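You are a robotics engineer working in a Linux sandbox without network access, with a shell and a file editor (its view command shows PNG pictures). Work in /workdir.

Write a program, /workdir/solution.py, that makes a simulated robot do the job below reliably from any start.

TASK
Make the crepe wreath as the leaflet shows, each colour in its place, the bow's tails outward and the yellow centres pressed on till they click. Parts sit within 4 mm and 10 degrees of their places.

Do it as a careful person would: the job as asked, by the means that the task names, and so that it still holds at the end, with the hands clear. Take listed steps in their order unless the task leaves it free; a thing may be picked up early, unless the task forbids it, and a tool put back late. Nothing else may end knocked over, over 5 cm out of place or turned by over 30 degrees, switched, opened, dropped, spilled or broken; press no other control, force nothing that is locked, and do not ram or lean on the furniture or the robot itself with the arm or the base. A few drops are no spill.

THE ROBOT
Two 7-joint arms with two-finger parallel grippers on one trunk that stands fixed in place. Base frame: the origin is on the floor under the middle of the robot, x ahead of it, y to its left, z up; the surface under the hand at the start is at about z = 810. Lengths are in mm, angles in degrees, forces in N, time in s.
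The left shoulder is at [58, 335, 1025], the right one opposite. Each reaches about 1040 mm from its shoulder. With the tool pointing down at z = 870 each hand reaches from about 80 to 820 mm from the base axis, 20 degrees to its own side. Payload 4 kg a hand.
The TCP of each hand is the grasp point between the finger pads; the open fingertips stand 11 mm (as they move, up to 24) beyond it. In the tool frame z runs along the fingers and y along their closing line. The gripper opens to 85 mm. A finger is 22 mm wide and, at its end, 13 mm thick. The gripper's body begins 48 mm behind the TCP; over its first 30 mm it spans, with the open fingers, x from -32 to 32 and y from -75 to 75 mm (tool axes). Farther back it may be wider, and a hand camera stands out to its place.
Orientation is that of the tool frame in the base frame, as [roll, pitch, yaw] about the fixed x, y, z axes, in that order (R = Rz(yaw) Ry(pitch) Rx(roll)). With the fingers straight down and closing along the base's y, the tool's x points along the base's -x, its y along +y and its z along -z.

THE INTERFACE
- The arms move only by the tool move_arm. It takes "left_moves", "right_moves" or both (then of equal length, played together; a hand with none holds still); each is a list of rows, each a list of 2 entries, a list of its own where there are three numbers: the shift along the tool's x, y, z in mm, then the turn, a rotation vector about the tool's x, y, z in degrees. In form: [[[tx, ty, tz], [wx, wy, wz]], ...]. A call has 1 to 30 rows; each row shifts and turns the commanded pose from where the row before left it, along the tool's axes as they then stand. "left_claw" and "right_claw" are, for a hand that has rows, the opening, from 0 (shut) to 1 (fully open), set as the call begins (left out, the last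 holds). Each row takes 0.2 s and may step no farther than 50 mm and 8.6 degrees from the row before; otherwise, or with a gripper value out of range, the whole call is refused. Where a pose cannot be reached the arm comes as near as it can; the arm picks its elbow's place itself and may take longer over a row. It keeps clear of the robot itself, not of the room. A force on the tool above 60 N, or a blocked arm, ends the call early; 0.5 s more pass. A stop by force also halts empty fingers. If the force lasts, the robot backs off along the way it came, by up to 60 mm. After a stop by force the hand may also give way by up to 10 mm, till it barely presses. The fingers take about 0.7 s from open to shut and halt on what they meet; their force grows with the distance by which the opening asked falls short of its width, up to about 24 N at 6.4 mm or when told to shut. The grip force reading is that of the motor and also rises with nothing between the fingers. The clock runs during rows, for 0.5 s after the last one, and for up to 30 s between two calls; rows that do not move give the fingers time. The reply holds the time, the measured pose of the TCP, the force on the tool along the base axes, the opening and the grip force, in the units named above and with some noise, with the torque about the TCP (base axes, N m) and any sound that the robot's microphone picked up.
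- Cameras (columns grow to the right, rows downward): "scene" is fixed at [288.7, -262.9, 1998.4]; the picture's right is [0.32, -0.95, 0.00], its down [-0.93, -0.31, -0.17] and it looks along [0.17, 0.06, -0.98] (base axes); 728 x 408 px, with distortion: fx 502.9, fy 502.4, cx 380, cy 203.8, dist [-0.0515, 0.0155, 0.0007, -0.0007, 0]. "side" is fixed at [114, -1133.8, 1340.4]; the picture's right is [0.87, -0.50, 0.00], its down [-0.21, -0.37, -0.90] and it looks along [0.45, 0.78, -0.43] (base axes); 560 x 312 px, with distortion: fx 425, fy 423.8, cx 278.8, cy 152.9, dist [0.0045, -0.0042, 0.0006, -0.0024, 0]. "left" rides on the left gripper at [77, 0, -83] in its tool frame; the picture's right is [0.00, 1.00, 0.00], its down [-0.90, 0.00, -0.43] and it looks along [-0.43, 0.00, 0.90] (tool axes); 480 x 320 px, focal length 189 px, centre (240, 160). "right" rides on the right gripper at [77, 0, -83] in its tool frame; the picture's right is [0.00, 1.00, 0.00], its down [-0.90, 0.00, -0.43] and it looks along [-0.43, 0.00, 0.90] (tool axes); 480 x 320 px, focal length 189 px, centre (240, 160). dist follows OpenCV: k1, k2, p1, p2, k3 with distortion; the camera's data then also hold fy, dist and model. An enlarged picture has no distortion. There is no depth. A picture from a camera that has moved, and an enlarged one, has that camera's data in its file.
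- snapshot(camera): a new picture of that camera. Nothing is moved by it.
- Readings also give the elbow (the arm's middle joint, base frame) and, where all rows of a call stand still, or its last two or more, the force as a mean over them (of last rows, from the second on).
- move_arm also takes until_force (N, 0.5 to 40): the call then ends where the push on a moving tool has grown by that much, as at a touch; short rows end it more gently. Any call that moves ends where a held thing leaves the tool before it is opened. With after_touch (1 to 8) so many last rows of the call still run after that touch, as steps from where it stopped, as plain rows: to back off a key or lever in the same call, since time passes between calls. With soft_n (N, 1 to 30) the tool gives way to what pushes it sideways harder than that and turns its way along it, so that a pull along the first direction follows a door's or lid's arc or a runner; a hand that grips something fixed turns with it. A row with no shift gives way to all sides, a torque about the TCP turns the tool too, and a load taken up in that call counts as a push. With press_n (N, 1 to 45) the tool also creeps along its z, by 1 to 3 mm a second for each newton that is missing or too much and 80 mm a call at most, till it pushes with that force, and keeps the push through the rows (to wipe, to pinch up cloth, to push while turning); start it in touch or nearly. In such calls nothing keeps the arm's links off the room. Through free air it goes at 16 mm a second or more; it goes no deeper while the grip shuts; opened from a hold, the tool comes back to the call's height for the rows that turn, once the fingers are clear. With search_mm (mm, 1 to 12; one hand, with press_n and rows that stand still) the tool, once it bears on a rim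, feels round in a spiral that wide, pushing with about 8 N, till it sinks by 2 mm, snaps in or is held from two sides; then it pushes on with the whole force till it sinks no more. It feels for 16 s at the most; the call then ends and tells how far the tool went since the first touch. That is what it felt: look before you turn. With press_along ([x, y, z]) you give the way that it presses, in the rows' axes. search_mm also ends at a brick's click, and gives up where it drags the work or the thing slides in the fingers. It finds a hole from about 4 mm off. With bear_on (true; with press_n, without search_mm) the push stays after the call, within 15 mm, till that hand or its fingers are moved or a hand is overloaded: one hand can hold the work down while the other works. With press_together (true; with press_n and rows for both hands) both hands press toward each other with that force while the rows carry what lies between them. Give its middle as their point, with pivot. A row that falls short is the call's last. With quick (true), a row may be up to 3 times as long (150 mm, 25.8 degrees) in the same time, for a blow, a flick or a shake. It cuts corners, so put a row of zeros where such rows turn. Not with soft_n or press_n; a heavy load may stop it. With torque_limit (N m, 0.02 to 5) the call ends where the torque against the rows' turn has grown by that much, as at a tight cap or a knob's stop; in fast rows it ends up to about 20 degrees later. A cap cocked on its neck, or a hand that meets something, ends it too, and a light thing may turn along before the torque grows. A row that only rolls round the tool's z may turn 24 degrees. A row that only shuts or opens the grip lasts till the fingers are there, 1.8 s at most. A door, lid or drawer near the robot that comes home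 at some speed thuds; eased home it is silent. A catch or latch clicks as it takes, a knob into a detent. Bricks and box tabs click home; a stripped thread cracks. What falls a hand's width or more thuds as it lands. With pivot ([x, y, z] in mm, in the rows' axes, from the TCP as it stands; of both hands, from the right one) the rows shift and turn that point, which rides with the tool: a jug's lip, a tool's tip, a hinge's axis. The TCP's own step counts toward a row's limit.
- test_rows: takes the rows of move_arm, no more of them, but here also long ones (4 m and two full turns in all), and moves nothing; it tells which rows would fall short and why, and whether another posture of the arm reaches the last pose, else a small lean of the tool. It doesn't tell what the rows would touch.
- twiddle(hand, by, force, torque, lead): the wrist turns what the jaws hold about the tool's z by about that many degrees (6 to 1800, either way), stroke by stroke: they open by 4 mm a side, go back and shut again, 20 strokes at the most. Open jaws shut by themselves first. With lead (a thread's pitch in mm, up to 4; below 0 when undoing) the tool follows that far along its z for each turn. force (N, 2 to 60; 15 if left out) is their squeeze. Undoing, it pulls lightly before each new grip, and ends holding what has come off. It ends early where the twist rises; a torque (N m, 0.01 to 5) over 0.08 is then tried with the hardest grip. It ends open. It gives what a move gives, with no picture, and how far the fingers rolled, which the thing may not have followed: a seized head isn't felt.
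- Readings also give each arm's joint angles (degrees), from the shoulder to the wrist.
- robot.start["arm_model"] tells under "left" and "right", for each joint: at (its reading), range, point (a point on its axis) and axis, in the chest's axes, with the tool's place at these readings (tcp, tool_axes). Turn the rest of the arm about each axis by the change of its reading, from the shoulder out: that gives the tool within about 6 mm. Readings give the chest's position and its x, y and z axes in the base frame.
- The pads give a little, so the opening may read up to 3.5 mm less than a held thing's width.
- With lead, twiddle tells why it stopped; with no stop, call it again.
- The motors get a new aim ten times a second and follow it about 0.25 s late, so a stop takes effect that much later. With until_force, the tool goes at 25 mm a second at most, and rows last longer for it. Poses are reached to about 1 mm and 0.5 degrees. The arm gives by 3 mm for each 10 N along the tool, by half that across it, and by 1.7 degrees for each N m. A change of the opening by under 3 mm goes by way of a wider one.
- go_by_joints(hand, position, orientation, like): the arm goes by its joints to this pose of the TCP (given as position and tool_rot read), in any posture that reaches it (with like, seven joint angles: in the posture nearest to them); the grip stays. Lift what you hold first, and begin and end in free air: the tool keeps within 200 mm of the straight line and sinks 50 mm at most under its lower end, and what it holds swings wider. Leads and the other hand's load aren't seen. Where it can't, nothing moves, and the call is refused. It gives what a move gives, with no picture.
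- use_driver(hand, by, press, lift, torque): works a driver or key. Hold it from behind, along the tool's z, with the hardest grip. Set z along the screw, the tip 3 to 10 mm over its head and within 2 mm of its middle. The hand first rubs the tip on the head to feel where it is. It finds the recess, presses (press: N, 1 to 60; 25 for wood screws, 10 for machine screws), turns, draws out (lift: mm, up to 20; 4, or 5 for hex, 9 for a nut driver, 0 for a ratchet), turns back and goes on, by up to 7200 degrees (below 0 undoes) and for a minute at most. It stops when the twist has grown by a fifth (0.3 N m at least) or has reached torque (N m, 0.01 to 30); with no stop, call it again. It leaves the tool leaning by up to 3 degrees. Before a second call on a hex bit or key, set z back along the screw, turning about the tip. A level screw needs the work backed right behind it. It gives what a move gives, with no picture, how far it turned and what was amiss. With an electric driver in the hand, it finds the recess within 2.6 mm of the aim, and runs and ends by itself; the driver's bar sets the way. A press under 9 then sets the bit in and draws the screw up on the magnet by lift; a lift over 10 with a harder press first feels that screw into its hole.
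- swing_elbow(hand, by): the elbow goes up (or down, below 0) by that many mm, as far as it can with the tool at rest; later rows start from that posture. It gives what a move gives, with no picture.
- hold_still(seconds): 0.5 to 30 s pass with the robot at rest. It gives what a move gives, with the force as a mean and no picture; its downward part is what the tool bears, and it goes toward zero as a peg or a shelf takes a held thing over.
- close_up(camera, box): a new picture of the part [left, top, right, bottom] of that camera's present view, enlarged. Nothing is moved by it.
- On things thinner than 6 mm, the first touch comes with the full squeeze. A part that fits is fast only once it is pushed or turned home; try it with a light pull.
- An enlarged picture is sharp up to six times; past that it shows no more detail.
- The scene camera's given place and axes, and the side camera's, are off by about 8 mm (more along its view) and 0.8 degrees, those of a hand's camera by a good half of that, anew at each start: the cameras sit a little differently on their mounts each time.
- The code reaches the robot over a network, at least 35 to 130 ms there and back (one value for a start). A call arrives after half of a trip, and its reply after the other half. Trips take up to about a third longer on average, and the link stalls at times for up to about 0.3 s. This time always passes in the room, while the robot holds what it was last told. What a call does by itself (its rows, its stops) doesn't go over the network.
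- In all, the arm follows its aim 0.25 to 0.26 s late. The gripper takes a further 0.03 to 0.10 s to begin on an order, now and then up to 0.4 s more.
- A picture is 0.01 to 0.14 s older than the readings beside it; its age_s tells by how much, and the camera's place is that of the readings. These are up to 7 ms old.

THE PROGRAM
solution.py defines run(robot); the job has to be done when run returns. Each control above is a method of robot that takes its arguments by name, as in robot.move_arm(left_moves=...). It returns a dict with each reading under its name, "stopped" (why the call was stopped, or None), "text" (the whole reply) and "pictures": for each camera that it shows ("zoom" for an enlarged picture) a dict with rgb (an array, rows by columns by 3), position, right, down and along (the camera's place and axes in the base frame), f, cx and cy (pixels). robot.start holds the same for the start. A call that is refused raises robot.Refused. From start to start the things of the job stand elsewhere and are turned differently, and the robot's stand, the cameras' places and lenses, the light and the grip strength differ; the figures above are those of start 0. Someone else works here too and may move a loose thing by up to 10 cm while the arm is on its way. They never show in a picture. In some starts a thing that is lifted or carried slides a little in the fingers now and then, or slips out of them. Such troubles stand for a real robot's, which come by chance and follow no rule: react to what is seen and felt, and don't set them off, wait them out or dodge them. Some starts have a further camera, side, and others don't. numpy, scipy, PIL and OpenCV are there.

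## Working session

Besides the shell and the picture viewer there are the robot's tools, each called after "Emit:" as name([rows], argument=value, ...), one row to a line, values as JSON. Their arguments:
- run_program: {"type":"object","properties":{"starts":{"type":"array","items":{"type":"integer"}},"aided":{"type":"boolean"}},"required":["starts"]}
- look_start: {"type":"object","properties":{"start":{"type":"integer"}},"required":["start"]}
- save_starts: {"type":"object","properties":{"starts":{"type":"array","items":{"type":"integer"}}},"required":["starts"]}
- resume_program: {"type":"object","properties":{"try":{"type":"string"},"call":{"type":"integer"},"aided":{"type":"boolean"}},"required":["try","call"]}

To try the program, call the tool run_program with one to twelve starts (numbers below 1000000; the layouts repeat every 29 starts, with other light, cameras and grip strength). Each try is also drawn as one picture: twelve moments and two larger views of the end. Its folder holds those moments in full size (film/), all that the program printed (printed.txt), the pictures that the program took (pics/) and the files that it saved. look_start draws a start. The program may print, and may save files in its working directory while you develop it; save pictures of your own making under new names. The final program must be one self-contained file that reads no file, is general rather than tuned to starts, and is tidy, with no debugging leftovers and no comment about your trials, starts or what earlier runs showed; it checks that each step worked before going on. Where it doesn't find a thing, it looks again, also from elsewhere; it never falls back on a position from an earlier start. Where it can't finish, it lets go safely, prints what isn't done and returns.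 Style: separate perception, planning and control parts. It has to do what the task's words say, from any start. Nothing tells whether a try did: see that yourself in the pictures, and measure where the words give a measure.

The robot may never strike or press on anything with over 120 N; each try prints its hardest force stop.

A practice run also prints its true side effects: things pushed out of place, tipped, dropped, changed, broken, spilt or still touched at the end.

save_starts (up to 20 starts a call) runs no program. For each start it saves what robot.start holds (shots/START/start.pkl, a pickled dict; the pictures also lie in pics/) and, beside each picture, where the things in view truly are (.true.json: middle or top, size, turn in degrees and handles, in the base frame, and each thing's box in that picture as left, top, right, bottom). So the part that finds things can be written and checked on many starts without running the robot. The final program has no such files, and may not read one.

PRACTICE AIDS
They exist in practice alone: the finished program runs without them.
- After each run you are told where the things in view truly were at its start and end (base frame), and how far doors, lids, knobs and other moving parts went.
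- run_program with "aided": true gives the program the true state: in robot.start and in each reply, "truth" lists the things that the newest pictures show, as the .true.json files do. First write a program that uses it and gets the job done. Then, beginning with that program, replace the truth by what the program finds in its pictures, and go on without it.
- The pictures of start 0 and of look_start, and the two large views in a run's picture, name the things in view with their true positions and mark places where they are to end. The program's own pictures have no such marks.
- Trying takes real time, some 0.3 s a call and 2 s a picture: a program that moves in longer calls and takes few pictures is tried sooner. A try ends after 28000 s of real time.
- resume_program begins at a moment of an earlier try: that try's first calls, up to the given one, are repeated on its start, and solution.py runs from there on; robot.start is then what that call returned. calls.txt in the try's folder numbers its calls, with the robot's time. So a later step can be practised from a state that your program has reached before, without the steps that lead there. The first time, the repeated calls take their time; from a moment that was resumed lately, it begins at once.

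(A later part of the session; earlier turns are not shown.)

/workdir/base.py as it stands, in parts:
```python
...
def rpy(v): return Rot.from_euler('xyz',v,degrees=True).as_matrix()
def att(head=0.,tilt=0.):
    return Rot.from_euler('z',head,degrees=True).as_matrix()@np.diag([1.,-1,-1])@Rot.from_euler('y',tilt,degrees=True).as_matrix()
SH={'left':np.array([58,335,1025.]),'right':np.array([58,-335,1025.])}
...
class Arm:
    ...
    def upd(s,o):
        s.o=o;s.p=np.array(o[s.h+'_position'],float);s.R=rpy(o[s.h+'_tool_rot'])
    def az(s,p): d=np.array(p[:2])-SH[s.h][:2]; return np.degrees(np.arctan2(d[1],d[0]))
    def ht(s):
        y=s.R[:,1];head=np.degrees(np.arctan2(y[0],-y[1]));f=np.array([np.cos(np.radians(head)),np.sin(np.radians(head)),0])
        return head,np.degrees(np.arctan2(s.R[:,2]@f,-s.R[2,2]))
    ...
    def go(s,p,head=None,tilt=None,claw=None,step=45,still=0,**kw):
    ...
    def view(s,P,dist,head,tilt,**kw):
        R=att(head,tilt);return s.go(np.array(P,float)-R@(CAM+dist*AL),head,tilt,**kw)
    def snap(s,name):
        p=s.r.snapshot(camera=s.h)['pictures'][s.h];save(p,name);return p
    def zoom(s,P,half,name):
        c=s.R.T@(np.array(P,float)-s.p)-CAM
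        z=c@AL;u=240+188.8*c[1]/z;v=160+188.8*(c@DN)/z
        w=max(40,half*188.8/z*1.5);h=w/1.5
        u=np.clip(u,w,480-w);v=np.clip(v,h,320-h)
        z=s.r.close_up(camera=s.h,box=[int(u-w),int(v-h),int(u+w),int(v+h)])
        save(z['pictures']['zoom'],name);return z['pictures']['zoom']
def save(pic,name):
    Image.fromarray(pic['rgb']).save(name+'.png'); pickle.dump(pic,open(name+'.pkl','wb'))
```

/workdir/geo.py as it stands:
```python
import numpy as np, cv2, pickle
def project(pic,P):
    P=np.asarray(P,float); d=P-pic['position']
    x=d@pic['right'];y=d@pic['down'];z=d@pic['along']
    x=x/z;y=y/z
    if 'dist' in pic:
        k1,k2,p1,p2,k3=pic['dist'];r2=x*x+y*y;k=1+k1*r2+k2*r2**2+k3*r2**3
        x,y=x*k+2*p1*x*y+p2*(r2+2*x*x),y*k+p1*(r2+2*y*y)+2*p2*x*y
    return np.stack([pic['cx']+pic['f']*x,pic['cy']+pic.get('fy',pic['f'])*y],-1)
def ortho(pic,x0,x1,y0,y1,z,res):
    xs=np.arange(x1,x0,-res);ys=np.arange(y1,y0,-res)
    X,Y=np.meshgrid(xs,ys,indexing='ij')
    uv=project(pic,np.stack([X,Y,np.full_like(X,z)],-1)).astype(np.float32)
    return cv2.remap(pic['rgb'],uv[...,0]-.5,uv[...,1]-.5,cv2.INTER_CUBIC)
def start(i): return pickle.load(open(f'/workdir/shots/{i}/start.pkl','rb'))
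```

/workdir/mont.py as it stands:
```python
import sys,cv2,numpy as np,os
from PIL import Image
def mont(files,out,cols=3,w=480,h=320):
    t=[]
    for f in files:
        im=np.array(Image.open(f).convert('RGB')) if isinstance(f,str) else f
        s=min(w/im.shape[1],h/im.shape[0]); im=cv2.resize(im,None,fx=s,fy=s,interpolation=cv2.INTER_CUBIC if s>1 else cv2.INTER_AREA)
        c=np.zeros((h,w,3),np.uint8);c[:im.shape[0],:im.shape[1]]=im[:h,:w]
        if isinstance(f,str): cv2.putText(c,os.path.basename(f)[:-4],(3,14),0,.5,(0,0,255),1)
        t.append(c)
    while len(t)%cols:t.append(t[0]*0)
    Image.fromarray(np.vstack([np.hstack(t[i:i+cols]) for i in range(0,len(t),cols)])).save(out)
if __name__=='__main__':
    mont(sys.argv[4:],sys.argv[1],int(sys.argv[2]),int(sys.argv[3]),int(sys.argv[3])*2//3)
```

View /workdir/pics/m.png

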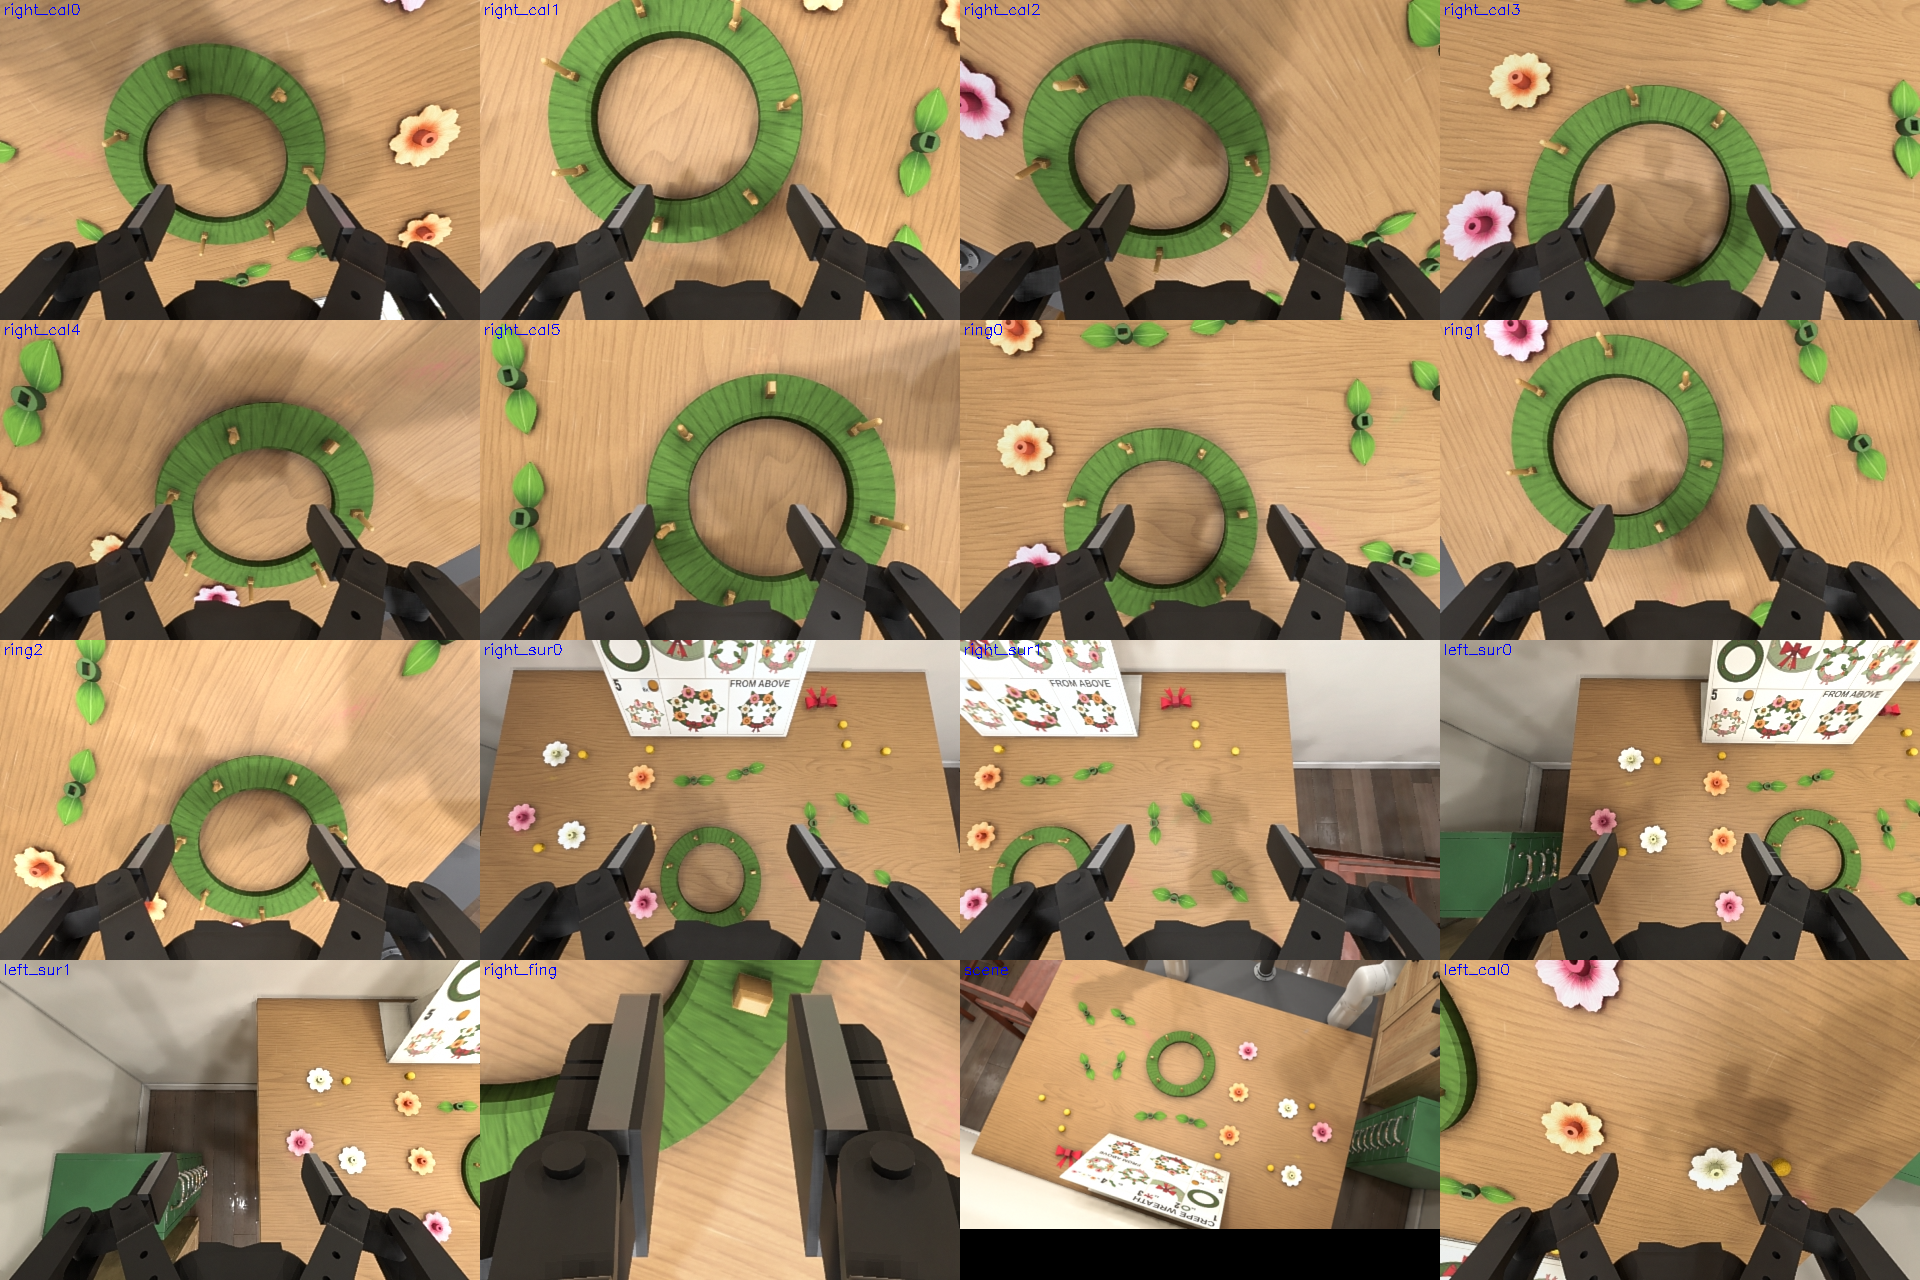

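```bash
cd /workdir; python3 -c "
from geo import *
from base import *
for i in range(8):
    s=start(i)
    for h in ('left','right'):
        p=s['pictures'][h];R=rpy(s[h+'_tool_rot']);C=np.stack([p['right'],p['down'],p['along']],1)
        N=np.stack([[0,1,0],DN,AL],1)
        print(i,h,R.T@(p['position']-s[h+'_position']),Rot.from_matrix(N.T@R.T@C).as_rotvec(degrees=True),p['f'],p['cx'],p['cy'])
"
cat > vis.py <<'E'
import numpy as np, cv2, pickle
from scipy.spatial.transform import Rotation as Rot
from scipy.optimize import least_squares
from scipy.ndimage import map_coordinates, gaussian_filter1d
np.set_printoptions(suppress=True,precision=3,linewidth=200)
def load(f): return pickle.load(open(f+'.pkl','rb'))
class Cam:
    def __init__(s,pic,c=np.zeros(6),df=0):
        R=np.stack([pic['right'],pic['down'],pic['along']],1);u,_,v=np.linalg.svd(R);R=u@v
        s.p=pic['position']+R@c[:3];s.R=R@Rot.from_rotvec(c[3:6],degrees=True).as_matrix()
        s.f=pic['f']*(1+df);s.c=np.array([pic['cx'],pic['cy']]);s.rgb=pic['rgb']
    def project(s,P):
        q=(P-s.p)@s.R;return s.c+s.f*q[...,:2]/q[...,2:]
    def back(s,uv,z):
        uv=np.asarray(uv,float);r=np.concatenate([(uv-s.c)/s.f,np.ones(uv.shape[:-1]+(1,))],-1)@s.R.T
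        return s.p+r*((z-s.p[2])/r[...,2:])
    def ortho(s,c,z,half,res):
        g=np.arange(-half,half,res)+res/2
        X,Y=np.meshgrid(c[0]-g,c[1]-g,indexing='ij')
        uv=s.project(np.stack([X,Y,X*0+z],-1)).astype(np.float32)-.5
        return cv2.remap(s.rgb,uv[...,0],uv[...,1],cv2.INTER_CUBIC)
def circ(r,z,n=32):
    a=np.arange(n)*2*np.pi/n;return np.stack([r*np.cos(a),r*np.sin(a),a*0+z],1)
def rect(a,b,z): return np.array([[a,b,z],[-a,b,z],[-a,-b,z],[a,-b,z]],float)
def Rz(a): return Rot.from_euler('z',a,degrees=True).as_matrix()
def hull(cam,V,step):
    uv=cam.project(V);h=cv2.convexHull(uv.astype(np.float32),returnPoints=False).ravel()
    a,b=h,np.roll(h,-1);d=uv[b]-uv[a];L=np.linalg.norm(d,axis=1);cum=np.r_[0,np.cumsum(L)]
    t=np.arange(step/2,cum[-1],step);k=np.searchsorted(cum,t)-1;w=(t-cum[k])/L[k]
    n=np.stack([d[k,1],-d[k,0]],1)/L[k,None]
    if np.mean(np.sum(n*(uv[a[k]]-uv.mean(0)),1))<0:n=-n
    return a[k],b[k],w[:,None],n
def edges(F,uv,n,rng):
    t=np.arange(-rng,rng+.01,.5);P=uv[:,None]+t[None,:,None]*n[:,None]-.5
    v=map_coordinates(F,[P[...,1],P[...,0]],order=1,cval=np.nan)
    g=-gaussian_filter1d(np.nan_to_num(v),1.5,order=1,axis=1,mode='nearest')*2;g[np.isnan(v).any(1)]=0
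    k=np.clip(g.argmax(1),1,len(t)-2);i=np.arange(len(k));a,b,c=g[i,k-1],g[i,k],g[i,k+1]
    off=t[k]+.5*np.clip(.5*(a-c)/np.minimum(a-2*b+c,-1e-9),-1,1)
    return uv+off[:,None]*n,b
E
python3 -c "
from vis import *
from mont import mont
t=[]
for n in ['ring0','ring1','ring2']:
    c=Cam(load('runs/005_start0/'+n));t.append(c.ortho((544,-205),824,130,.433))
mont(t,'pics/m.png',3,600,600)
"
```

```text
0 left [ 76.46   0.16 -82.33] [ 0.03 -0.01 -0.11] 188.8 240.0 160.0
0 right [ 76.3   1.2 -83.2] [ 0.   -0.07 -0.12] 188.8 240.0 160.0
1 left [ 77.6  -0.1 -82.4] [-0.04 -0.14 -0.04] 188.8 240.0 160.0
1 right [ 77.9  -0.5 -82.7] [-0.03 -0.13 -0.02] 188.8 240.0 160.0
2 left [ 77.1  -0.  -82.4] [0.13 0.04 0.05] 188.8 240.0 160.0
2 right [ 78.06   0.1  -82.74] [0.14 0.04 0.06] 188.8 240.0 160.0
3 left [ 77.6   0.2 -81.8] [-0.01 -0.05 -0.02] 188.8 240.0 160.0
3 right [ 78.4  -0.3 -82.5] [-0.01 -0.06 -0.  ] 188.8 240.0 160.0
4 left [ 77.3  -0.3 -82.5] [-0.02 -0.01  0.06] 188.8 240.0 160.0
4 right [ 77.5  -0.9 -82.8] [-0.03  0.01  0.07] 188.8 240.0 160.0
5 left [ 77.4   0.1 -81.9] [ 0.02 -0.01  0.02] 188.8 240.0 160.0
5 right [ 77.1   0.2 -79.7] [-0.01 -0.02  0.03] 188.8 240.0 160.0
6 left [ 76.3   0.1 -82. ] [ 0.04 -0.09 -0.09] 188.8 240.0 160.0
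6 right [ 75.8    0.17 -82.8 ] [ 0.07 -0.02 -0.15] 188.8 240.0 160.0
7 left [ 77.5   0.3 -82.4] [ 0.05  0.02 -0.02] 188.8 240.0 160.0
7 right [ 77.9   0.8 -82.8] [ 0.05 -0.   -0.03] 188.8 240.0 160.0
```

View /workdir/pics/m.png

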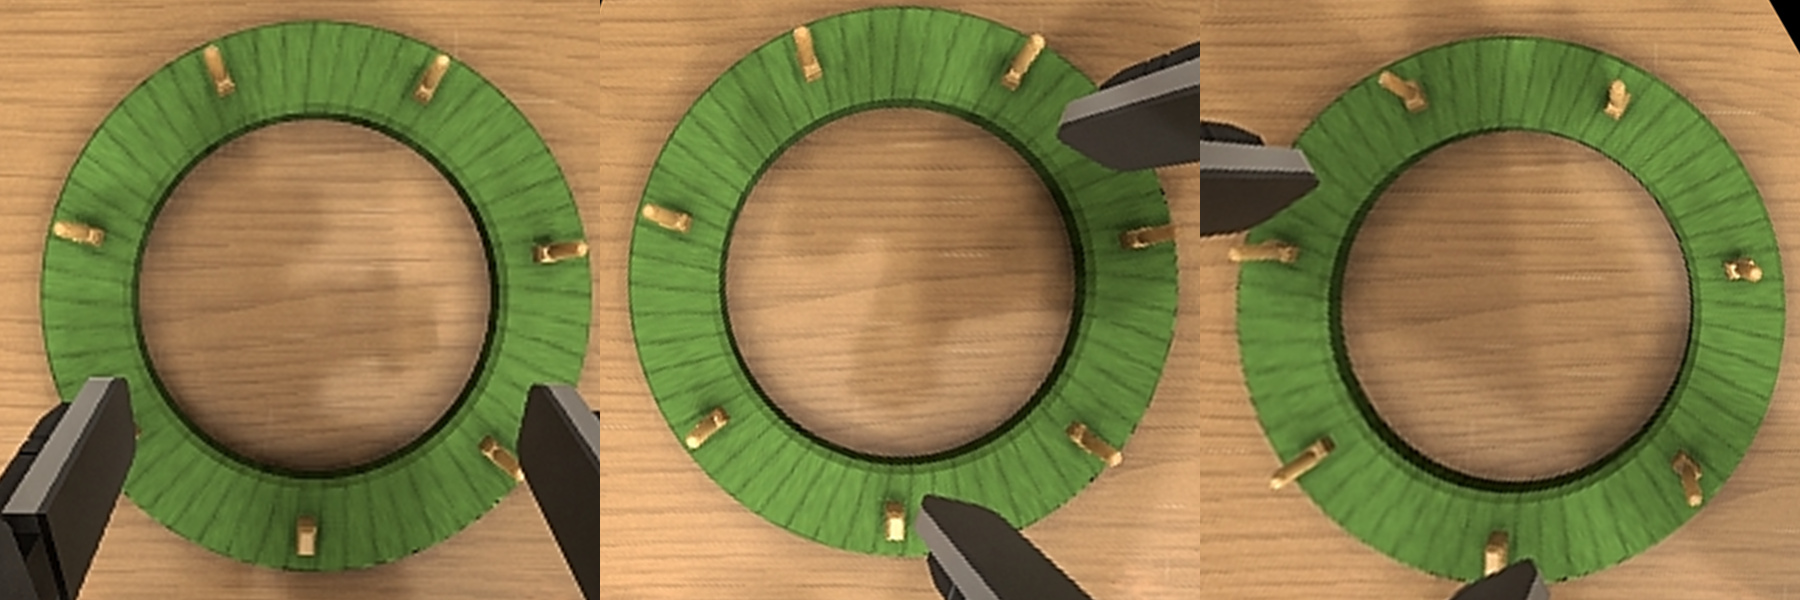

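```bash
cd /workdir; cat > t1.py <<'E'
from vis import *
from base import *
import re
for st in (0,5):
  lines=[l for l in open(f'runs/005_start{st}/printed.txt') if l[:2] in('l ','r ')]
  names=[None,None]+['left_cal%d'%i for i in range(6)]+['left_fing','left_sur0','left_sur1',None]+['right_cal%d'%i for i in range(6)]+['right_fing','right_sur0','right_sur1','ring0','ring1','ring2']
  for l,n in zip(lines,names):
    if not n: continue
    m=re.match(r'. \[(.*?)\] (\S+) (\S+) err \[(.*?)\] \[(.*?)\]',l)
    f=lambda s:np.array(s.split(),float)
    p=f(m[1])+f(m[4]);R=Rot.from_rotvec(f(m[5]),degrees=True).as_matrix()@att(float(m[2]),float(m[3]))
    c=Cam(load(f'runs/005_start{st}/'+n))
    N=np.stack([[0,1,0],DN,AL],1)
    Rt=c.R@N.T
    print(st,n,Rt.T@(c.p-p),'base',c.p-p-Rt@np.array([77,0,-83.]),Rot.from_matrix(Rt@R.T).as_rotvec(degrees=True))
E
python3 t1.py
```

```text
0 left_cal0 [ 76.28   0.55 -82.11] base [ 0.49  0.74 -0.88] [-0.08  0.01 -0.3 ]
0 left_cal1 [ 76.13  -0.35 -82.28] base [ 0.48  0.36 -1.  ] [-0.1  -0.   -0.36]
0 left_cal2 [ 77.24  -0.36 -82.02] base [ 0.43  0.07 -0.97] [-0.13 -0.07 -0.31]
0 left_cal3 [ 77.03  -0.56 -81.9 ] base [ 0.76  0.41 -0.87] [-0.04 -0.04 -0.28]
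0 left_cal4 [ 77.37   0.63 -82.18] base [ 0.73 -0.13 -0.8 ] [-0.04 -0.08 -0.36]
0 left_cal5 [ 76.9    0.86 -82.35] base [ 0.87  0.09 -0.61] [-0.06  0.   -0.33]
0 left_fing [ 77.25  -0.23 -82.54] base [ 0.34  0.09 -0.44] [-0.08 -0.02 -0.3 ]
0 left_sur0 [ 76.81  -0.09 -81.98] base [ 0.43  0.09 -0.93] [-0.06 -0.05  0.17]
0 left_sur1 [ 76.92   0.05 -81.97] base [ 0.53 -0.05 -0.87] [-0.11 -0.1   0.14]
0 right_cal0 [ 76.66   1.08 -82.56] base [ 0.65  0.92 -0.43] [-0.1  -0.01  0.57]
0 right_cal1 [ 77.42   1.18 -82.49] base [ 0.96  0.91 -0.27] [-0.02 -0.04  0.6 ]
0 right_cal2 [ 78.21   0.4  -82.76] base [ 1.14  0.62 -0.22] [-0.02 -0.03  0.59]
0 right_cal3 [ 77.65  -0.72 -81.77] base [ 1.07  0.96 -0.61] [-0.07 -0.07  0.62]
0 right_cal4 [ 76.75  -1.04 -82.55] base [ 0.63  0.87 -0.43] [-0.14 -0.02  0.56]
0 right_cal5 [ 76.36  -1.17 -83.07] base [ 1.09  0.74 -0.19] [-0.14 -0.04  0.6 ]
0 right_fing [ 78.06  -0.03 -82.77] base [ 0.95  0.5  -0.22] [-0.06 -0.05  0.52]
0 right_sur0 [ 77.73  -0.71 -82.53] base [0.87 0.71 0.05] [-0.06 -0.12  0.15]
0 right_sur1 [ 77.69  -0.97 -82.33] base [ 0.94  0.98 -0.13] [-0.11 -0.05  0.12]
0 ring0 [ 77.5   -0.35 -82.38] base [ 0.73  0.34 -0.33] [-0.03 -0.04  0.18]
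0 ring1 [ 77.54   0.62 -82.24] base [ 0.84  0.52 -0.52] [-0.13 -0.07  0.09]
0 ring2 [ 76.5   -0.99 -82.25] base [ 0.68  0.79 -0.81] [-0.19 -0.03  0.11]
5 left_cal0 [ 77.52   0.54 -82.1 ] base [-0.69  0.35 -0.88] [-0.03  0.06 -0.39]
5 left_cal1 [ 76.62   0.92 -82.13] base [-0.89  0.23 -0.93] [ 0.02 -0.01 -0.36]
5 left_cal2 [ 76.47   0.46 -82.24] base [-0.69  0.07 -0.74] [ 0.02 -0.06 -0.43]
5 left_cal3 [ 75.72   0.14 -82.81] base [-0.94  0.05 -0.87] [-0.02 -0.07 -0.42]
5 left_cal4 [ 76.32  -0.63 -82.17] base [-0.91 -0.08 -0.82] [ 0.02  0.01 -0.48]
5 left_cal5 [ 76.63  -0.6  -82.08] base [-0.59  0.13 -0.97] [-0.   -0.03 -0.41]
5 left_fing [ 76.35   0.05 -81.97] base [-0.59  0.23 -1.02] [ 0.    0.01 -0.44]
5 left_sur0 [ 75.57  -0.01 -82.42] base [-0.83  0.01 -1.28] [ 0.01 -0.02 -0.02]
5 left_sur1 [ 75.86  -0.08 -82.71] base [-0.76  0.08 -0.87] [-0.05 -0.   -0.02]
5 right_cal0 [ 77.37  -0.52 -79.78] base [-0.53 -0.38 -3.2 ] [ 0.02 -0.03  0.45]
5 right_cal1 [ 75.61  -1.56 -79.73] base [-1.54 -0.3  -3.53] [-0.01  0.03  0.51]
5 right_cal2 [ 74.44  -1.13 -79.81] base [-2.57 -1.07 -3.18] [ 0.03 -0.02  0.51]
5 right_cal3 [ 74.1   -0.4  -80.67] base [-1.09  0.19 -3.56] [0.01 0.01 0.46]
5 right_cal4 [ 74.53   1.31 -79.51] base [-2.61  0.97 -3.48] [-0.06 -0.01  0.5 ]
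5 right_cal5 [ 75.44   1.67 -79.95] base [-1.65 -0.07 -3.42] [-0.01 -0.04  0.49]
5 right_fing [ 73.99  -0.7  -79.65] base [-3.01 -0.7  -3.33] [ 0.01 -0.07  0.44]
5 right_sur0 [ 73.94  -0.56 -81.07] base [-1.38  0.55 -3.32] [ 0.07 -0.1   0.06]
5 right_sur1 [ 73.95   0.45 -80.54] base [-1.09 -0.47 -3.74] [-0.01 -0.09 -0.03]
5 ring0 [ 74.06   0.1  -80.23] base [-1.49 -0.09 -3.73] [ 0.   -0.08  0.03]
5 ring1 [ 74.73  -1.61 -80.22] base [-1.93 -0.54 -3.37] [-0.02 -0.05 -0.04]
5 ring2 [ 74.64   1.61 -79.63] base [-2.23  0.66 -3.74] [ 0.01 -0.02  0.08]
```

```bash
cd /workdir; python3 - <<'E'
s=open('base.py').read()
s=s.replace("p=s.r.snapshot(camera=s.h)['pictures'][s.h];save(p,name);return p","p=s.r.snapshot(camera=s.h)['pictures'][s.h];p.update(tp=s.p,tR=s.R,w=s.o[s.h+'_grip_width'],truth=s.o.get('truth'));save(p,name);return p")
s=s.replace("save(z['pictures']['zoom'],name);return z['pictures']['zoom']","p=z['pictures']['zoom'];p.update(tp=s.p,tR=s.R,w=s.o[s.h+'_grip_width'],truth=z.get('truth'));save(p,name);return p")
s=s.replace("def save(pic,name):","""import builtins
def print(*a):
    with open('log.txt','a') as f: builtins.print(*a,file=f)
def save(pic,name):""")
open('base.py','w').write(s)
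E
cat base.py > solution.py; cat >> solution.py <<'E'
def run(robot):
    L=Arm(robot,'left');R=Arm(robot,'right')
    T=robot.start['truth']
    ring=[t for t in T if t['name']=='wreath ring'][0]['centre']
    for A,sg in ((L,-1),(R,1)):
        A.head,A.tilt=A.ht()
        A.go(A.p,still=1)
        A.zoom(A.p+A.R@[0,-42,0],22,f'{A.h}_fa');A.zoom(A.p+A.R@[0,42,0],22,f'{A.h}_fb');A.zoom(A.p+A.R@[0,0,0],45,f'{A.h}_fc')
        A.go(A.p,claw=0.25,still=5);A.zoom(A.p+A.R@[0,0,10],22,f'{A.h}_fd')
        A.go([300,-sg*480,1150],0,20,claw=0)
    for A,sg in ((L,-1),(R,1)):
        A.go([470,-sg*100,1180],0,35,still=1);A.snap(f'{A.h}_sur0');A.zoom(A.p+A.R@[0,0,10],22,f'{A.h}_fe')
        A.go([330,-sg*330,1180],0,20,still=1);A.snap(f'{A.h}_sur1')
        A.go([470,-sg*550,1180],0,35,still=1);A.snap(f'{A.h}_sur2')
        if A is L: L.go([250,520,1120],L.az([250,520]),0)
    c=np.array([ring[0],ring[1],824.]);a=R.az(c)
    for i,(h,t,d) in enumerate([(0,25,200),(60,0,190),(110,15,200),(140,0,190),(50,30,190),(0,0,200),(-50,25,190),(-100,0,190),(-70,10,280),(0,20,300)]):
        R.view(c,d,a+h,t,still=2);R.snap(f'ring{i}')
    p=np.array([c[0],c[1],960])
    R.go(p,a,10,claw=0.45)
    dn=(att(a,10).T@[0,0,-1.])
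    for k in range(10):
        o=robot.move_arm(right_moves=[[(dn*(10 if k<5 else 2)).tolist(),[0,0,0]]]);R.upd(o);print('down',R.p,o['right_tool_rot'])
    for k in range(4):
        o=robot.move_arm(right_moves=[[[0,.3,0],[0,0,0]]]);R.upd(o);print('side',R.p,o['right_tool_rot'])
    k=0
    for t in T:
        P=np.array(t['centre'],float)
        if t['name']=='wreath ring' or P[1]>100 or np.linalg.norm(P[:2]-SH['right'][:2])>800 or (P[0]>720 and abs(P[1]-c[1])<300): continue
        tilt=[20,0,35][k%3];d=np.linalg.norm(P[:2]-SH['right'][:2])
        if d>680 and tilt==0:tilt=20
        if d<500 and tilt>20:tilt=10
        h=R.az(P)+[0,30,-30,0][k%4]
        R.go(P-att(h,tilt)@[0,0,110],h,tilt,still=1)
        R.snap(f'part{k}w');R.zoom(P,45 if 'centre' not in t['name'] else 20,f'part{k}z');print(k,t);k+=1
E
```

```text
(no output)
```

Emit:
run_program(starts=[0,5,13,17,12,10], aided=true)

```text
start 0: the program ran to its end; ended at 113 s after 94 calls; force stops 0; side effects: none; picture: runs/006_start0/film.png
truly, at the start (base frame, mm): wreath ring middle [544.0, -205.0, 832.0], turned -92.0 degrees; leaf pair middle [280.0, -340.0, 814.0], turned 81.0 degrees; pink crepe bloom middle [511.0, 8.0, 816.0], turned -102.0 degrees; leaf pair middle [450.0, -421.0, 814.0], turned -138.0 degrees; white crepe bloom middle [511.0, 144.0, 816.0], turned -83.0 degrees; leaf pair middle [719.0, -736.0, 814.0], turned -5.0 degrees; orange crepe bloom middle [666.0, 148.0, 816.0], turned -82.0 degrees; leaf pair middle [657.0, -570.0, 814.0], turned -53.0 degrees; pink crepe bloom middle [582.0, 239.0, 816.0], turned 3.0 degrees; leaf pair middle [811.0, -496.0, 814.0], turned 117.0 degrees; white crepe bloom middle [634.0, 45.0, 816.0], turned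 -4.0 degrees; leaf pair middle [537.0, -556.0, 814.0], turned -111.0 degrees; orange crepe bloom middle [357.0, -77.0, 816.0], turned 90.0 degrees; crepe bow middle [580.0, -425.0, 820.0], turned -173.0 degrees; small flower centre middle [311.0, 188.0, 817.0], turned -7.0 degrees; small flower centre middle [374.0, 88.0, 817.0], turned -105.0 degrees
truly, at the end (base frame, mm): wreath ring middle [544.0, -205.0, 832.0], turned -92.0 degrees; leaf pair middle [280.0, -340.0, 814.0], turned 81.0 degrees; pink crepe bloom middle [511.0, 8.0, 816.0], turned -102.0 degrees; leaf pair middle [450.0, -421.0, 814.0], turned -138.0 degrees; white crepe bloom middle [511.0, 144.0, 816.0], turned -83.0 degrees; leaf pair middle [719.0, -736.0, 814.0], turned -5.0 degrees; orange crepe bloom middle [666.0, 148.0, 816.0], turned -82.0 degrees; leaf pair middle [657.0, -570.0, 814.0], turned -53.0 degrees; pink crepe bloom middle [582.0, 239.0, 816.0], turned 3.0 degrees; leaf pair middle [811.0, -496.0, 814.0], turned 117.0 degrees; white crepe bloom middle [634.0, 45.0, 816.0], turned -4.0 degrees; leaf pair middle [537.0, -556.0, 814.0], turned -111.0 degrees; orange crepe bloom middle [357.0, -77.0, 816.0], turned 90.0 degrees; crepe bow middle [580.0, -425.0, 820.0], turned -173.0 degrees; small flower centre middle [311.0, 188.0, 817.0], turned -7.0 degrees; small flower centre middle [374.0, 88.0, 817.0], turned -105.0 degrees

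start 5: the program ran to its end; ended at 109 s after 94 calls; force stops 0; side effects: none; picture: runs/006_start5/film.png
truly, at the start (base frame, mm): wreath ring middle [558.0, -150.0, 832.0], turned -90.0 degrees; leaf pair middle [656.0, -368.0, 814.0], turned -113.0 degrees; pink crepe bloom middle [521.0, 49.0, 816.0], turned 7.0 degrees; leaf pair middle [387.0, -382.0, 814.0], turned -84.0 degrees; white crepe bloom middle [359.0, 162.0, 816.0], turned -59.0 degrees; leaf pair middle [557.0, -423.0, 814.0], turned -92.0 degrees; orange crepe bloom middle [774.0, 183.0, 816.0], turned -63.0 degrees; leaf pair middle [462.0, -585.0, 814.0], turned 99.0 degrees; pink crepe bloom middle [638.0, 191.0, 816.0], turned -63.0 degrees; leaf pair middle [649.0, -629.0, 814.0], turned 2.0 degrees; white crepe bloom middle [633.0, 78.0, 816.0], turned 0.0 degrees; leaf pair middle [607.0, -705.0, 814.0], turned -9.0 degrees; orange crepe bloom middle [332.0, -50.0, 816.0], turned -142.0 degrees; crepe bow middle [703.0, -507.0, 820.0], turned -149.0 degrees; small flower centre middle [369.0, 283.0, 817.0], turned -148.0 degrees; small flower centre middle [522.0, 338.0, 817.0], turned 10.0 degrees
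truly, at the end (base frame, mm): wreath ring middle [558.0, -150.0, 832.0], turned -90.0 degrees; leaf pair middle [656.0, -368.0, 814.0], turned -113.0 degrees; pink crepe bloom middle [521.0, 49.0, 816.0], turned 7.0 degrees; leaf pair middle [387.0, -382.0, 814.0], turned -84.0 degrees; white crepe bloom middle [359.0, 162.0, 816.0], turned -59.0 degrees; leaf pair middle [557.0, -423.0, 814.0], turned -92.0 degrees; orange crepe bloom middle [774.0, 183.0, 816.0], turned -63.0 degrees; leaf pair middle [462.0, -585.0, 814.0], turned 99.0 degrees; pink crepe bloom middle [638.0, 191.0, 816.0], turned -63.0 degrees; leaf pair middle [649.0, -629.0, 814.0], turned 2.0 degrees; white crepe bloom middle [633.0, 78.0, 816.0], turned 0.0 degrees; leaf pair middle [607.0, -705.0, 814.0], turned -9.0 degrees; orange crepe bloom middle [332.0, -50.0, 816.0], turned -142.0 degrees; crepe bow middle [703.0, -507.0, 820.0], turned -149.0 degrees; small flower centre middle [369.0, 283.0, 817.0], turned -148.0 degrees; small flower centre middle [522.0, 338.0, 817.0], turned 10.0 degrees

start 13: the program ran to its end; ended at 125 s after 103 calls; force stops 0; side effects: none; picture: runs/006_start13/film.png
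truly, at the start (base frame, mm): wreath ring middle [598.0, -246.0, 832.0], turned -88.0 degrees; leaf pair middle [539.0, -569.0, 814.0], turned 94.0 degrees; pink crepe bloom middle [553.0, -51.0, 816.0], turned 103.0 degrees; leaf pair middle [670.0, -536.0, 814.0], turned -141.0 degrees; white crepe bloom middle [638.0, 266.0, 816.0], turned 51.0 degrees; leaf pair middle [713.0, -685.0, 814.0], turned -62.0 degrees; orange crepe bloom middle [364.0, -43.0, 816.0], turned 135.0 degrees; leaf pair middle [400.0, -536.0, 814.0], turned 169.0 degrees; pink crepe bloom middle [658.0, 97.0, 816.0], turned 80.0 degrees; leaf pair middle [304.0, -646.0, 814.0], turned 85.0 degrees; white crepe bloom middle [661.0, -17.0, 816.0], turned -20.0 degrees; leaf pair middle [538.0, -693.0, 814.0], turned -133.0 degrees; orange crepe bloom middle [423.0, -145.0, 816.0], turned 89.0 degrees; crepe bow middle [802.0, -526.0, 820.0], turned 99.0 degrees; small flower centre middle [460.0, -67.0, 817.0], turned -89.0 degrees; small flower centre middle [497.0, 35.0, 817.0], turned -64.0 degrees
truly, at the end (base frame, mm): wreath ring middle [598.0, -246.0, 832.0], turned -88.0 degrees; leaf pair middle [539.0, -569.0, 814.0], turned 94.0 degrees; pink crepe bloom middle [553.0, -51.0, 816.0], turned 103.0 degrees; leaf pair middle [670.0, -536.0, 814.0], turned -141.0 degrees; white crepe bloom middle [638.0, 266.0, 816.0], turned 51.0 degrees; leaf pair middle [713.0, -685.0, 814.0], turned -62.0 degrees; orange crepe bloom middle [364.0, -43.0, 816.0], turned 135.0 degrees; leaf pair middle [400.0, -536.0, 814.0], turned 169.0 degrees; pink crepe bloom middle [658.0, 97.0, 816.0], turned 80.0 degrees; leaf pair middle [304.0, -646.0, 814.0], turned 85.0 degrees; white crepe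 bloom middle [661.0, -17.0, 816.0], turned -20.0 degrees; leaf pair middle [538.0, -693.0, 814.0], turned -133.0 degrees; orange crepe bloom middle [423.0, -145.0, 816.0], turned 89.0 degrees; crepe bow middle [802.0, -526.0, 820.0], turned 99.0 degrees; small flower centre middle [460.0, -67.0, 817.0], turned -89.0 degrees; small flower centre middle [497.0, 35.0, 817.0], turned -64.0 degrees

start 17: the program ran to its end; ended at 106 s after 91 calls; force stops 0; side effects: none; picture: runs/006_start17/film.png
truly, at the start (base frame, mm): wreath ring middle [558.0, -100.0, 832.0], turned -90.0 degrees; leaf pair middle [821.0, -446.0, 814.0], turned 36.0 degrees; pink crepe bloom middle [596.0, 142.0, 816.0], turned -88.0 degrees; leaf pair middle [517.0, -345.0, 814.0], turned 105.0 degrees; white crepe bloom middle [516.0, 256.0, 816.0], turned -107.0 degrees; leaf pair middle [631.0, -268.0, 814.0], turned -176.0 degrees; orange crepe bloom middle [398.0, 419.0, 816.0], turned 93.0 degrees; leaf pair middle [580.0, -612.0, 814.0], turned -107.0 degrees; pink crepe bloom middle [378.0, -14.0, 816.0], turned 19.0 degrees; leaf pair middle [412.0, -340.0, 814.0], turned -68.0 degrees; white crepe bloom middle [437.0, 143.0, 816.0], turned 77.0 degrees; leaf pair middle [750.0, -612.0, 814.0], turned -64.0 degrees; orange crepe bloom middle [784.0, 306.0, 816.0], turned 61.0 degrees; crepe bow middle [650.0, -355.0, 820.0], turned 174.0 degrees; small flower centre middle [701.0, 91.0, 817.0], turned 120.0 degrees; small flower centre middle [410.0, 295.0, 817.0], turned 159.0 degrees
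truly, at the end (base frame, mm): wreath ring middle [558.0, -100.0, 832.0], turned -90.0 degrees; leaf pair middle [821.0, -446.0, 814.0], turned 36.0 degrees; pink crepe bloom middle [596.0, 142.0, 816.0], turned -88.0 degrees; leaf pair middle [517.0, -345.0, 814.0], turned 105.0 degrees; white crepe bloom middle [516.0, 256.0, 816.0], turned -107.0 degrees; leaf pair middle [631.0, -268.0, 814.0], turned -176.0 degrees; orange crepe bloom middle [398.0, 419.0, 816.0], turned 93.0 degrees; leaf pair middle [580.0, -612.0, 814.0], turned -107.0 degrees; pink crepe bloom middle [378.0, -14.0, 816.0], turned 19.0 degrees; leaf pair middle [412.0, -340.0, 814.0], turned -68.0 degrees; white crepe bloom middle [437.0, 143.0, 816.0], turned 77.0 degrees; leaf pair middle [750.0, -612.0, 814.0], turned -64.0 degrees; orange crepe bloom middle [784.0, 306.0, 816.0], turned 61.0 degrees; crepe bow middle [650.0, -355.0, 820.0], turned 174.0 degrees; small flower centre middle [701.0, 91.0, 817.0], turned 120.0 degrees; small flower centre middle [410.0, 295.0, 817.0], turned 159.0 degrees

start 12: the program ran to its end; ended at 109 s after 94 calls; force stops 0; side effects: none; picture: runs/006_start12/film.png
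truly, at the start (base frame, mm): wreath ring middle [569.0, -137.0, 832.0], turned -87.0 degrees; leaf pair middle [315.0, -297.0, 814.0], turned -175.0 degrees; pink crepe bloom middle [551.0, 49.0, 816.0], turned -92.0 degrees; leaf pair middle [484.0, -425.0, 814.0], turned 8.0 degrees; white crepe bloom middle [755.0, 191.0, 816.0], turned -173.0 degrees; leaf pair middle [592.0, -400.0, 814.0], turned -107.0 degrees; orange crepe bloom middle [455.0, 301.0, 816.0], turned -88.0 degrees; leaf pair middle [297.0, -540.0, 814.0], turned 25.0 degrees; pink crepe bloom middle [544.0, 170.0, 816.0], turned 98.0 degrees; leaf pair middle [784.0, -556.0, 814.0], turned -156.0 degrees; white crepe bloom middle [660.0, 70.0, 816.0], turned 54.0 degrees; leaf pair middle [479.0, -558.0, 814.0], turned 7.0 degrees; orange crepe bloom middle [399.0, 157.0, 816.0], turned 23.0 degrees; crepe bow middle [682.0, -402.0, 820.0], turned 180.0 degrees; small flower centre middle [671.0, 205.0, 817.0], turned 13.0 degrees; small flower centre middle [352.0, -25.0, 817.0], turned 56.0 degrees
truly, at the end (base frame, mm): wreath ring middle [569.0, -137.0, 832.0], turned -87.0 degrees; leaf pair middle [315.0, -297.0, 814.0], turned -175.0 degrees; pink crepe bloom middle [551.0, 49.0, 816.0], turned -92.0 degrees; leaf pair middle [484.0, -425.0, 814.0], turned 8.0 degrees; white crepe bloom middle [755.0, 191.0, 816.0], turned -173.0 degrees; leaf pair middle [592.0, -400.0, 814.0], turned -107.0 degrees; orange crepe bloom middle [455.0, 301.0, 816.0], turned -88.0 degrees; leaf pair middle [297.0, -540.0, 814.0], turned 25.0 degrees; pink crepe bloom middle [544.0, 170.0, 816.0], turned 98.0 degrees; leaf pair middle [784.0, -556.0, 814.0], turned -156.0 degrees; white crepe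 bloom middle [660.0, 70.0, 816.0], turned 54.0 degrees; leaf pair middle [479.0, -558.0, 814.0], turned 7.0 degrees; orange crepe bloom middle [399.0, 157.0, 816.0], turned 23.0 degrees; crepe bow middle [682.0, -402.0, 820.0], turned 180.0 degrees; small flower centre middle [671.0, 205.0, 817.0], turned 13.0 degrees; small flower centre middle [352.0, -25.0, 817.0], turned 56.0 degrees

start 10: the program ran to its end; ended at 125 s after 100 calls; force stops 0; side effects: none; picture: runs/006_start10/film.png
truly, at the start (base frame, mm): wreath ring middle [561.0, -324.0, 832.0], turned -81.0 degrees; leaf pair middle [336.0, -275.0, 814.0], turned -8.0 degrees; pink crepe bloom middle [359.0, -99.0, 816.0], turned 149.0 degrees; leaf pair middle [555.0, -534.0, 814.0], turned -105.0 degrees; white crepe bloom middle [279.0, 55.0, 816.0], turned 126.0 degrees; leaf pair middle [225.0, -446.0, 814.0], turned 162.0 degrees; orange crepe bloom middle [593.0, 18.0, 816.0], turned -100.0 degrees; leaf pair middle [630.0, -736.0, 814.0], turned 36.0 degrees; pink crepe bloom middle [757.0, 91.0, 816.0], turned 88.0 degrees; leaf pair middle [471.0, -706.0, 814.0], turned -7.0 degrees; white crepe bloom middle [614.0, -92.0, 816.0], turned -91.0 degrees; leaf pair middle [253.0, -616.0, 814.0], turned -55.0 degrees; orange crepe bloom middle [462.0, 186.0, 816.0], turned 87.0 degrees; crepe bow middle [803.0, -641.0, 820.0], turned -42.0 degrees; small flower centre middle [670.0, 22.0, 817.0], turned -93.0 degrees; small flower centre middle [448.0, -69.0, 817.0], turned 86.0 degrees
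truly, at the end (base frame, mm): wreath ring middle [561.0, -324.0, 832.0], turned -81.0 degrees; leaf pair middle [336.0, -275.0, 814.0], turned -8.0 degrees; pink crepe bloom middle [359.0, -99.0, 816.0], turned 149.0 degrees; leaf pair middle [555.0, -534.0, 814.0], turned -105.0 degrees; white crepe bloom middle [279.0, 55.0, 816.0], turned 126.0 degrees; leaf pair middle [225.0, -446.0, 814.0], turned 162.0 degrees; orange crepe bloom middle [593.0, 18.0, 816.0], turned -100.0 degrees; leaf pair middle [630.0, -736.0, 814.0], turned 36.0 degrees; pink crepe bloom middle [757.0, 91.0, 816.0], turned 88.0 degrees; leaf pair middle [471.0, -706.0, 814.0], turned -7.0 degrees; white crepe bloom middle [614.0, -92.0, 816.0], turned -91.0 degrees; leaf pair middle [253.0, -616.0, 814.0], turned -55.0 degrees; orange crepe bloom middle [462.0, 186.0, 816.0], turned 87.0 degrees; crepe bow middle [803.0, -641.0, 820.0], turned -42.0 degrees; small flower centre middle [670.0, 22.0, 817.0], turned -93.0 degrees; small flower centre middle [448.0, -69.0, 817.0], turned 86.0 degrees
```

```bash
cd /workdir; grep -h -E "^(down|side)" runs/006_start{0,5}/log.txt; D=runs/006_start13; python3 mont.py pics/m.png 4 480 $D/right_f{a,b,c,d,e}.png $D/left_f{a,b,c}.png $D/part{0,1,2,3,4,5,6,7}z.png
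```

```text
down [ 544.2 -205.3  950.4] [-179.7, -9.8, 15.0]
down [ 544.5 -205.3  940.7] [-179.7, -9.8, 15.0]
down [ 542.4 -204.7  930.3] [-179.7, -9.8, 15.0]
down [ 543.4 -205.7  920.8] [-179.7, -9.8, 15.0]
down [ 543.2 -204.8  910.8] [-179.7, -9.7, 15.0]
down [ 543.  -205.4  909.1] [-179.7, -9.8, 15.0]
down [ 543.4 -205.3  906.5] [-179.7, -9.8, 15.0]
down [ 544.4 -204.8  904.1] [-179.7, -9.8, 15.0]
down [ 544.3 -204.9  902.1] [-179.7, -9.8, 15.0]
down [ 544.5 -204.8  900. ] [-179.7, -9.8, 15.0]
side [ 544.6 -204.8  900.3] [-179.7, -9.8, 15.0]
side [ 544.5 -204.8  900.3] [-179.7, -9.8, 15.0]
side [ 544.5 -204.8  900.3] [-179.7, -9.8, 15.0]
side [ 544.7 -206.   900.4] [-179.7, -9.8, 14.9]
down [ 557.  -150.3  950.1] [-179.7, -10.0, 20.1]
down [ 557.5 -149.9  939.3] [-179.7, -10.0, 20.2]
down [ 557.5 -149.7  929.3] [-179.7, -10.0, 20.2]
down [ 557.7 -148.9  919.4] [-179.7, -10.0, 20.1]
down [ 556.7 -149.3  909.3] [-179.7, -10.0, 20.2]
down [ 557.5 -149.5  907.4] [-179.7, -10.0, 20.2]
down [ 557.9 -149.3  906.2] [-179.7, -10.0, 20.2]
down [ 557.7 -149.4  903.9] [-179.7, -10.0, 20.2]
down [ 557.8 -149.3  901.9] [-179.7, -10.0, 20.2]
down [ 557.6 -149.2  899.8] [-179.7, -10.0, 20.2]
side [ 557.5 -149.3  900. ] [-179.7, -10.0, 20.2]
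side [ 557.5 -149.3  900. ] [-179.7, -10.0, 20.2]
side [ 557.9 -150.4  900.1] [-179.7, -10.0, 20.1]
side [ 557.9 -150.3  900.1] [-179.7, -10.0, 20.2]
```

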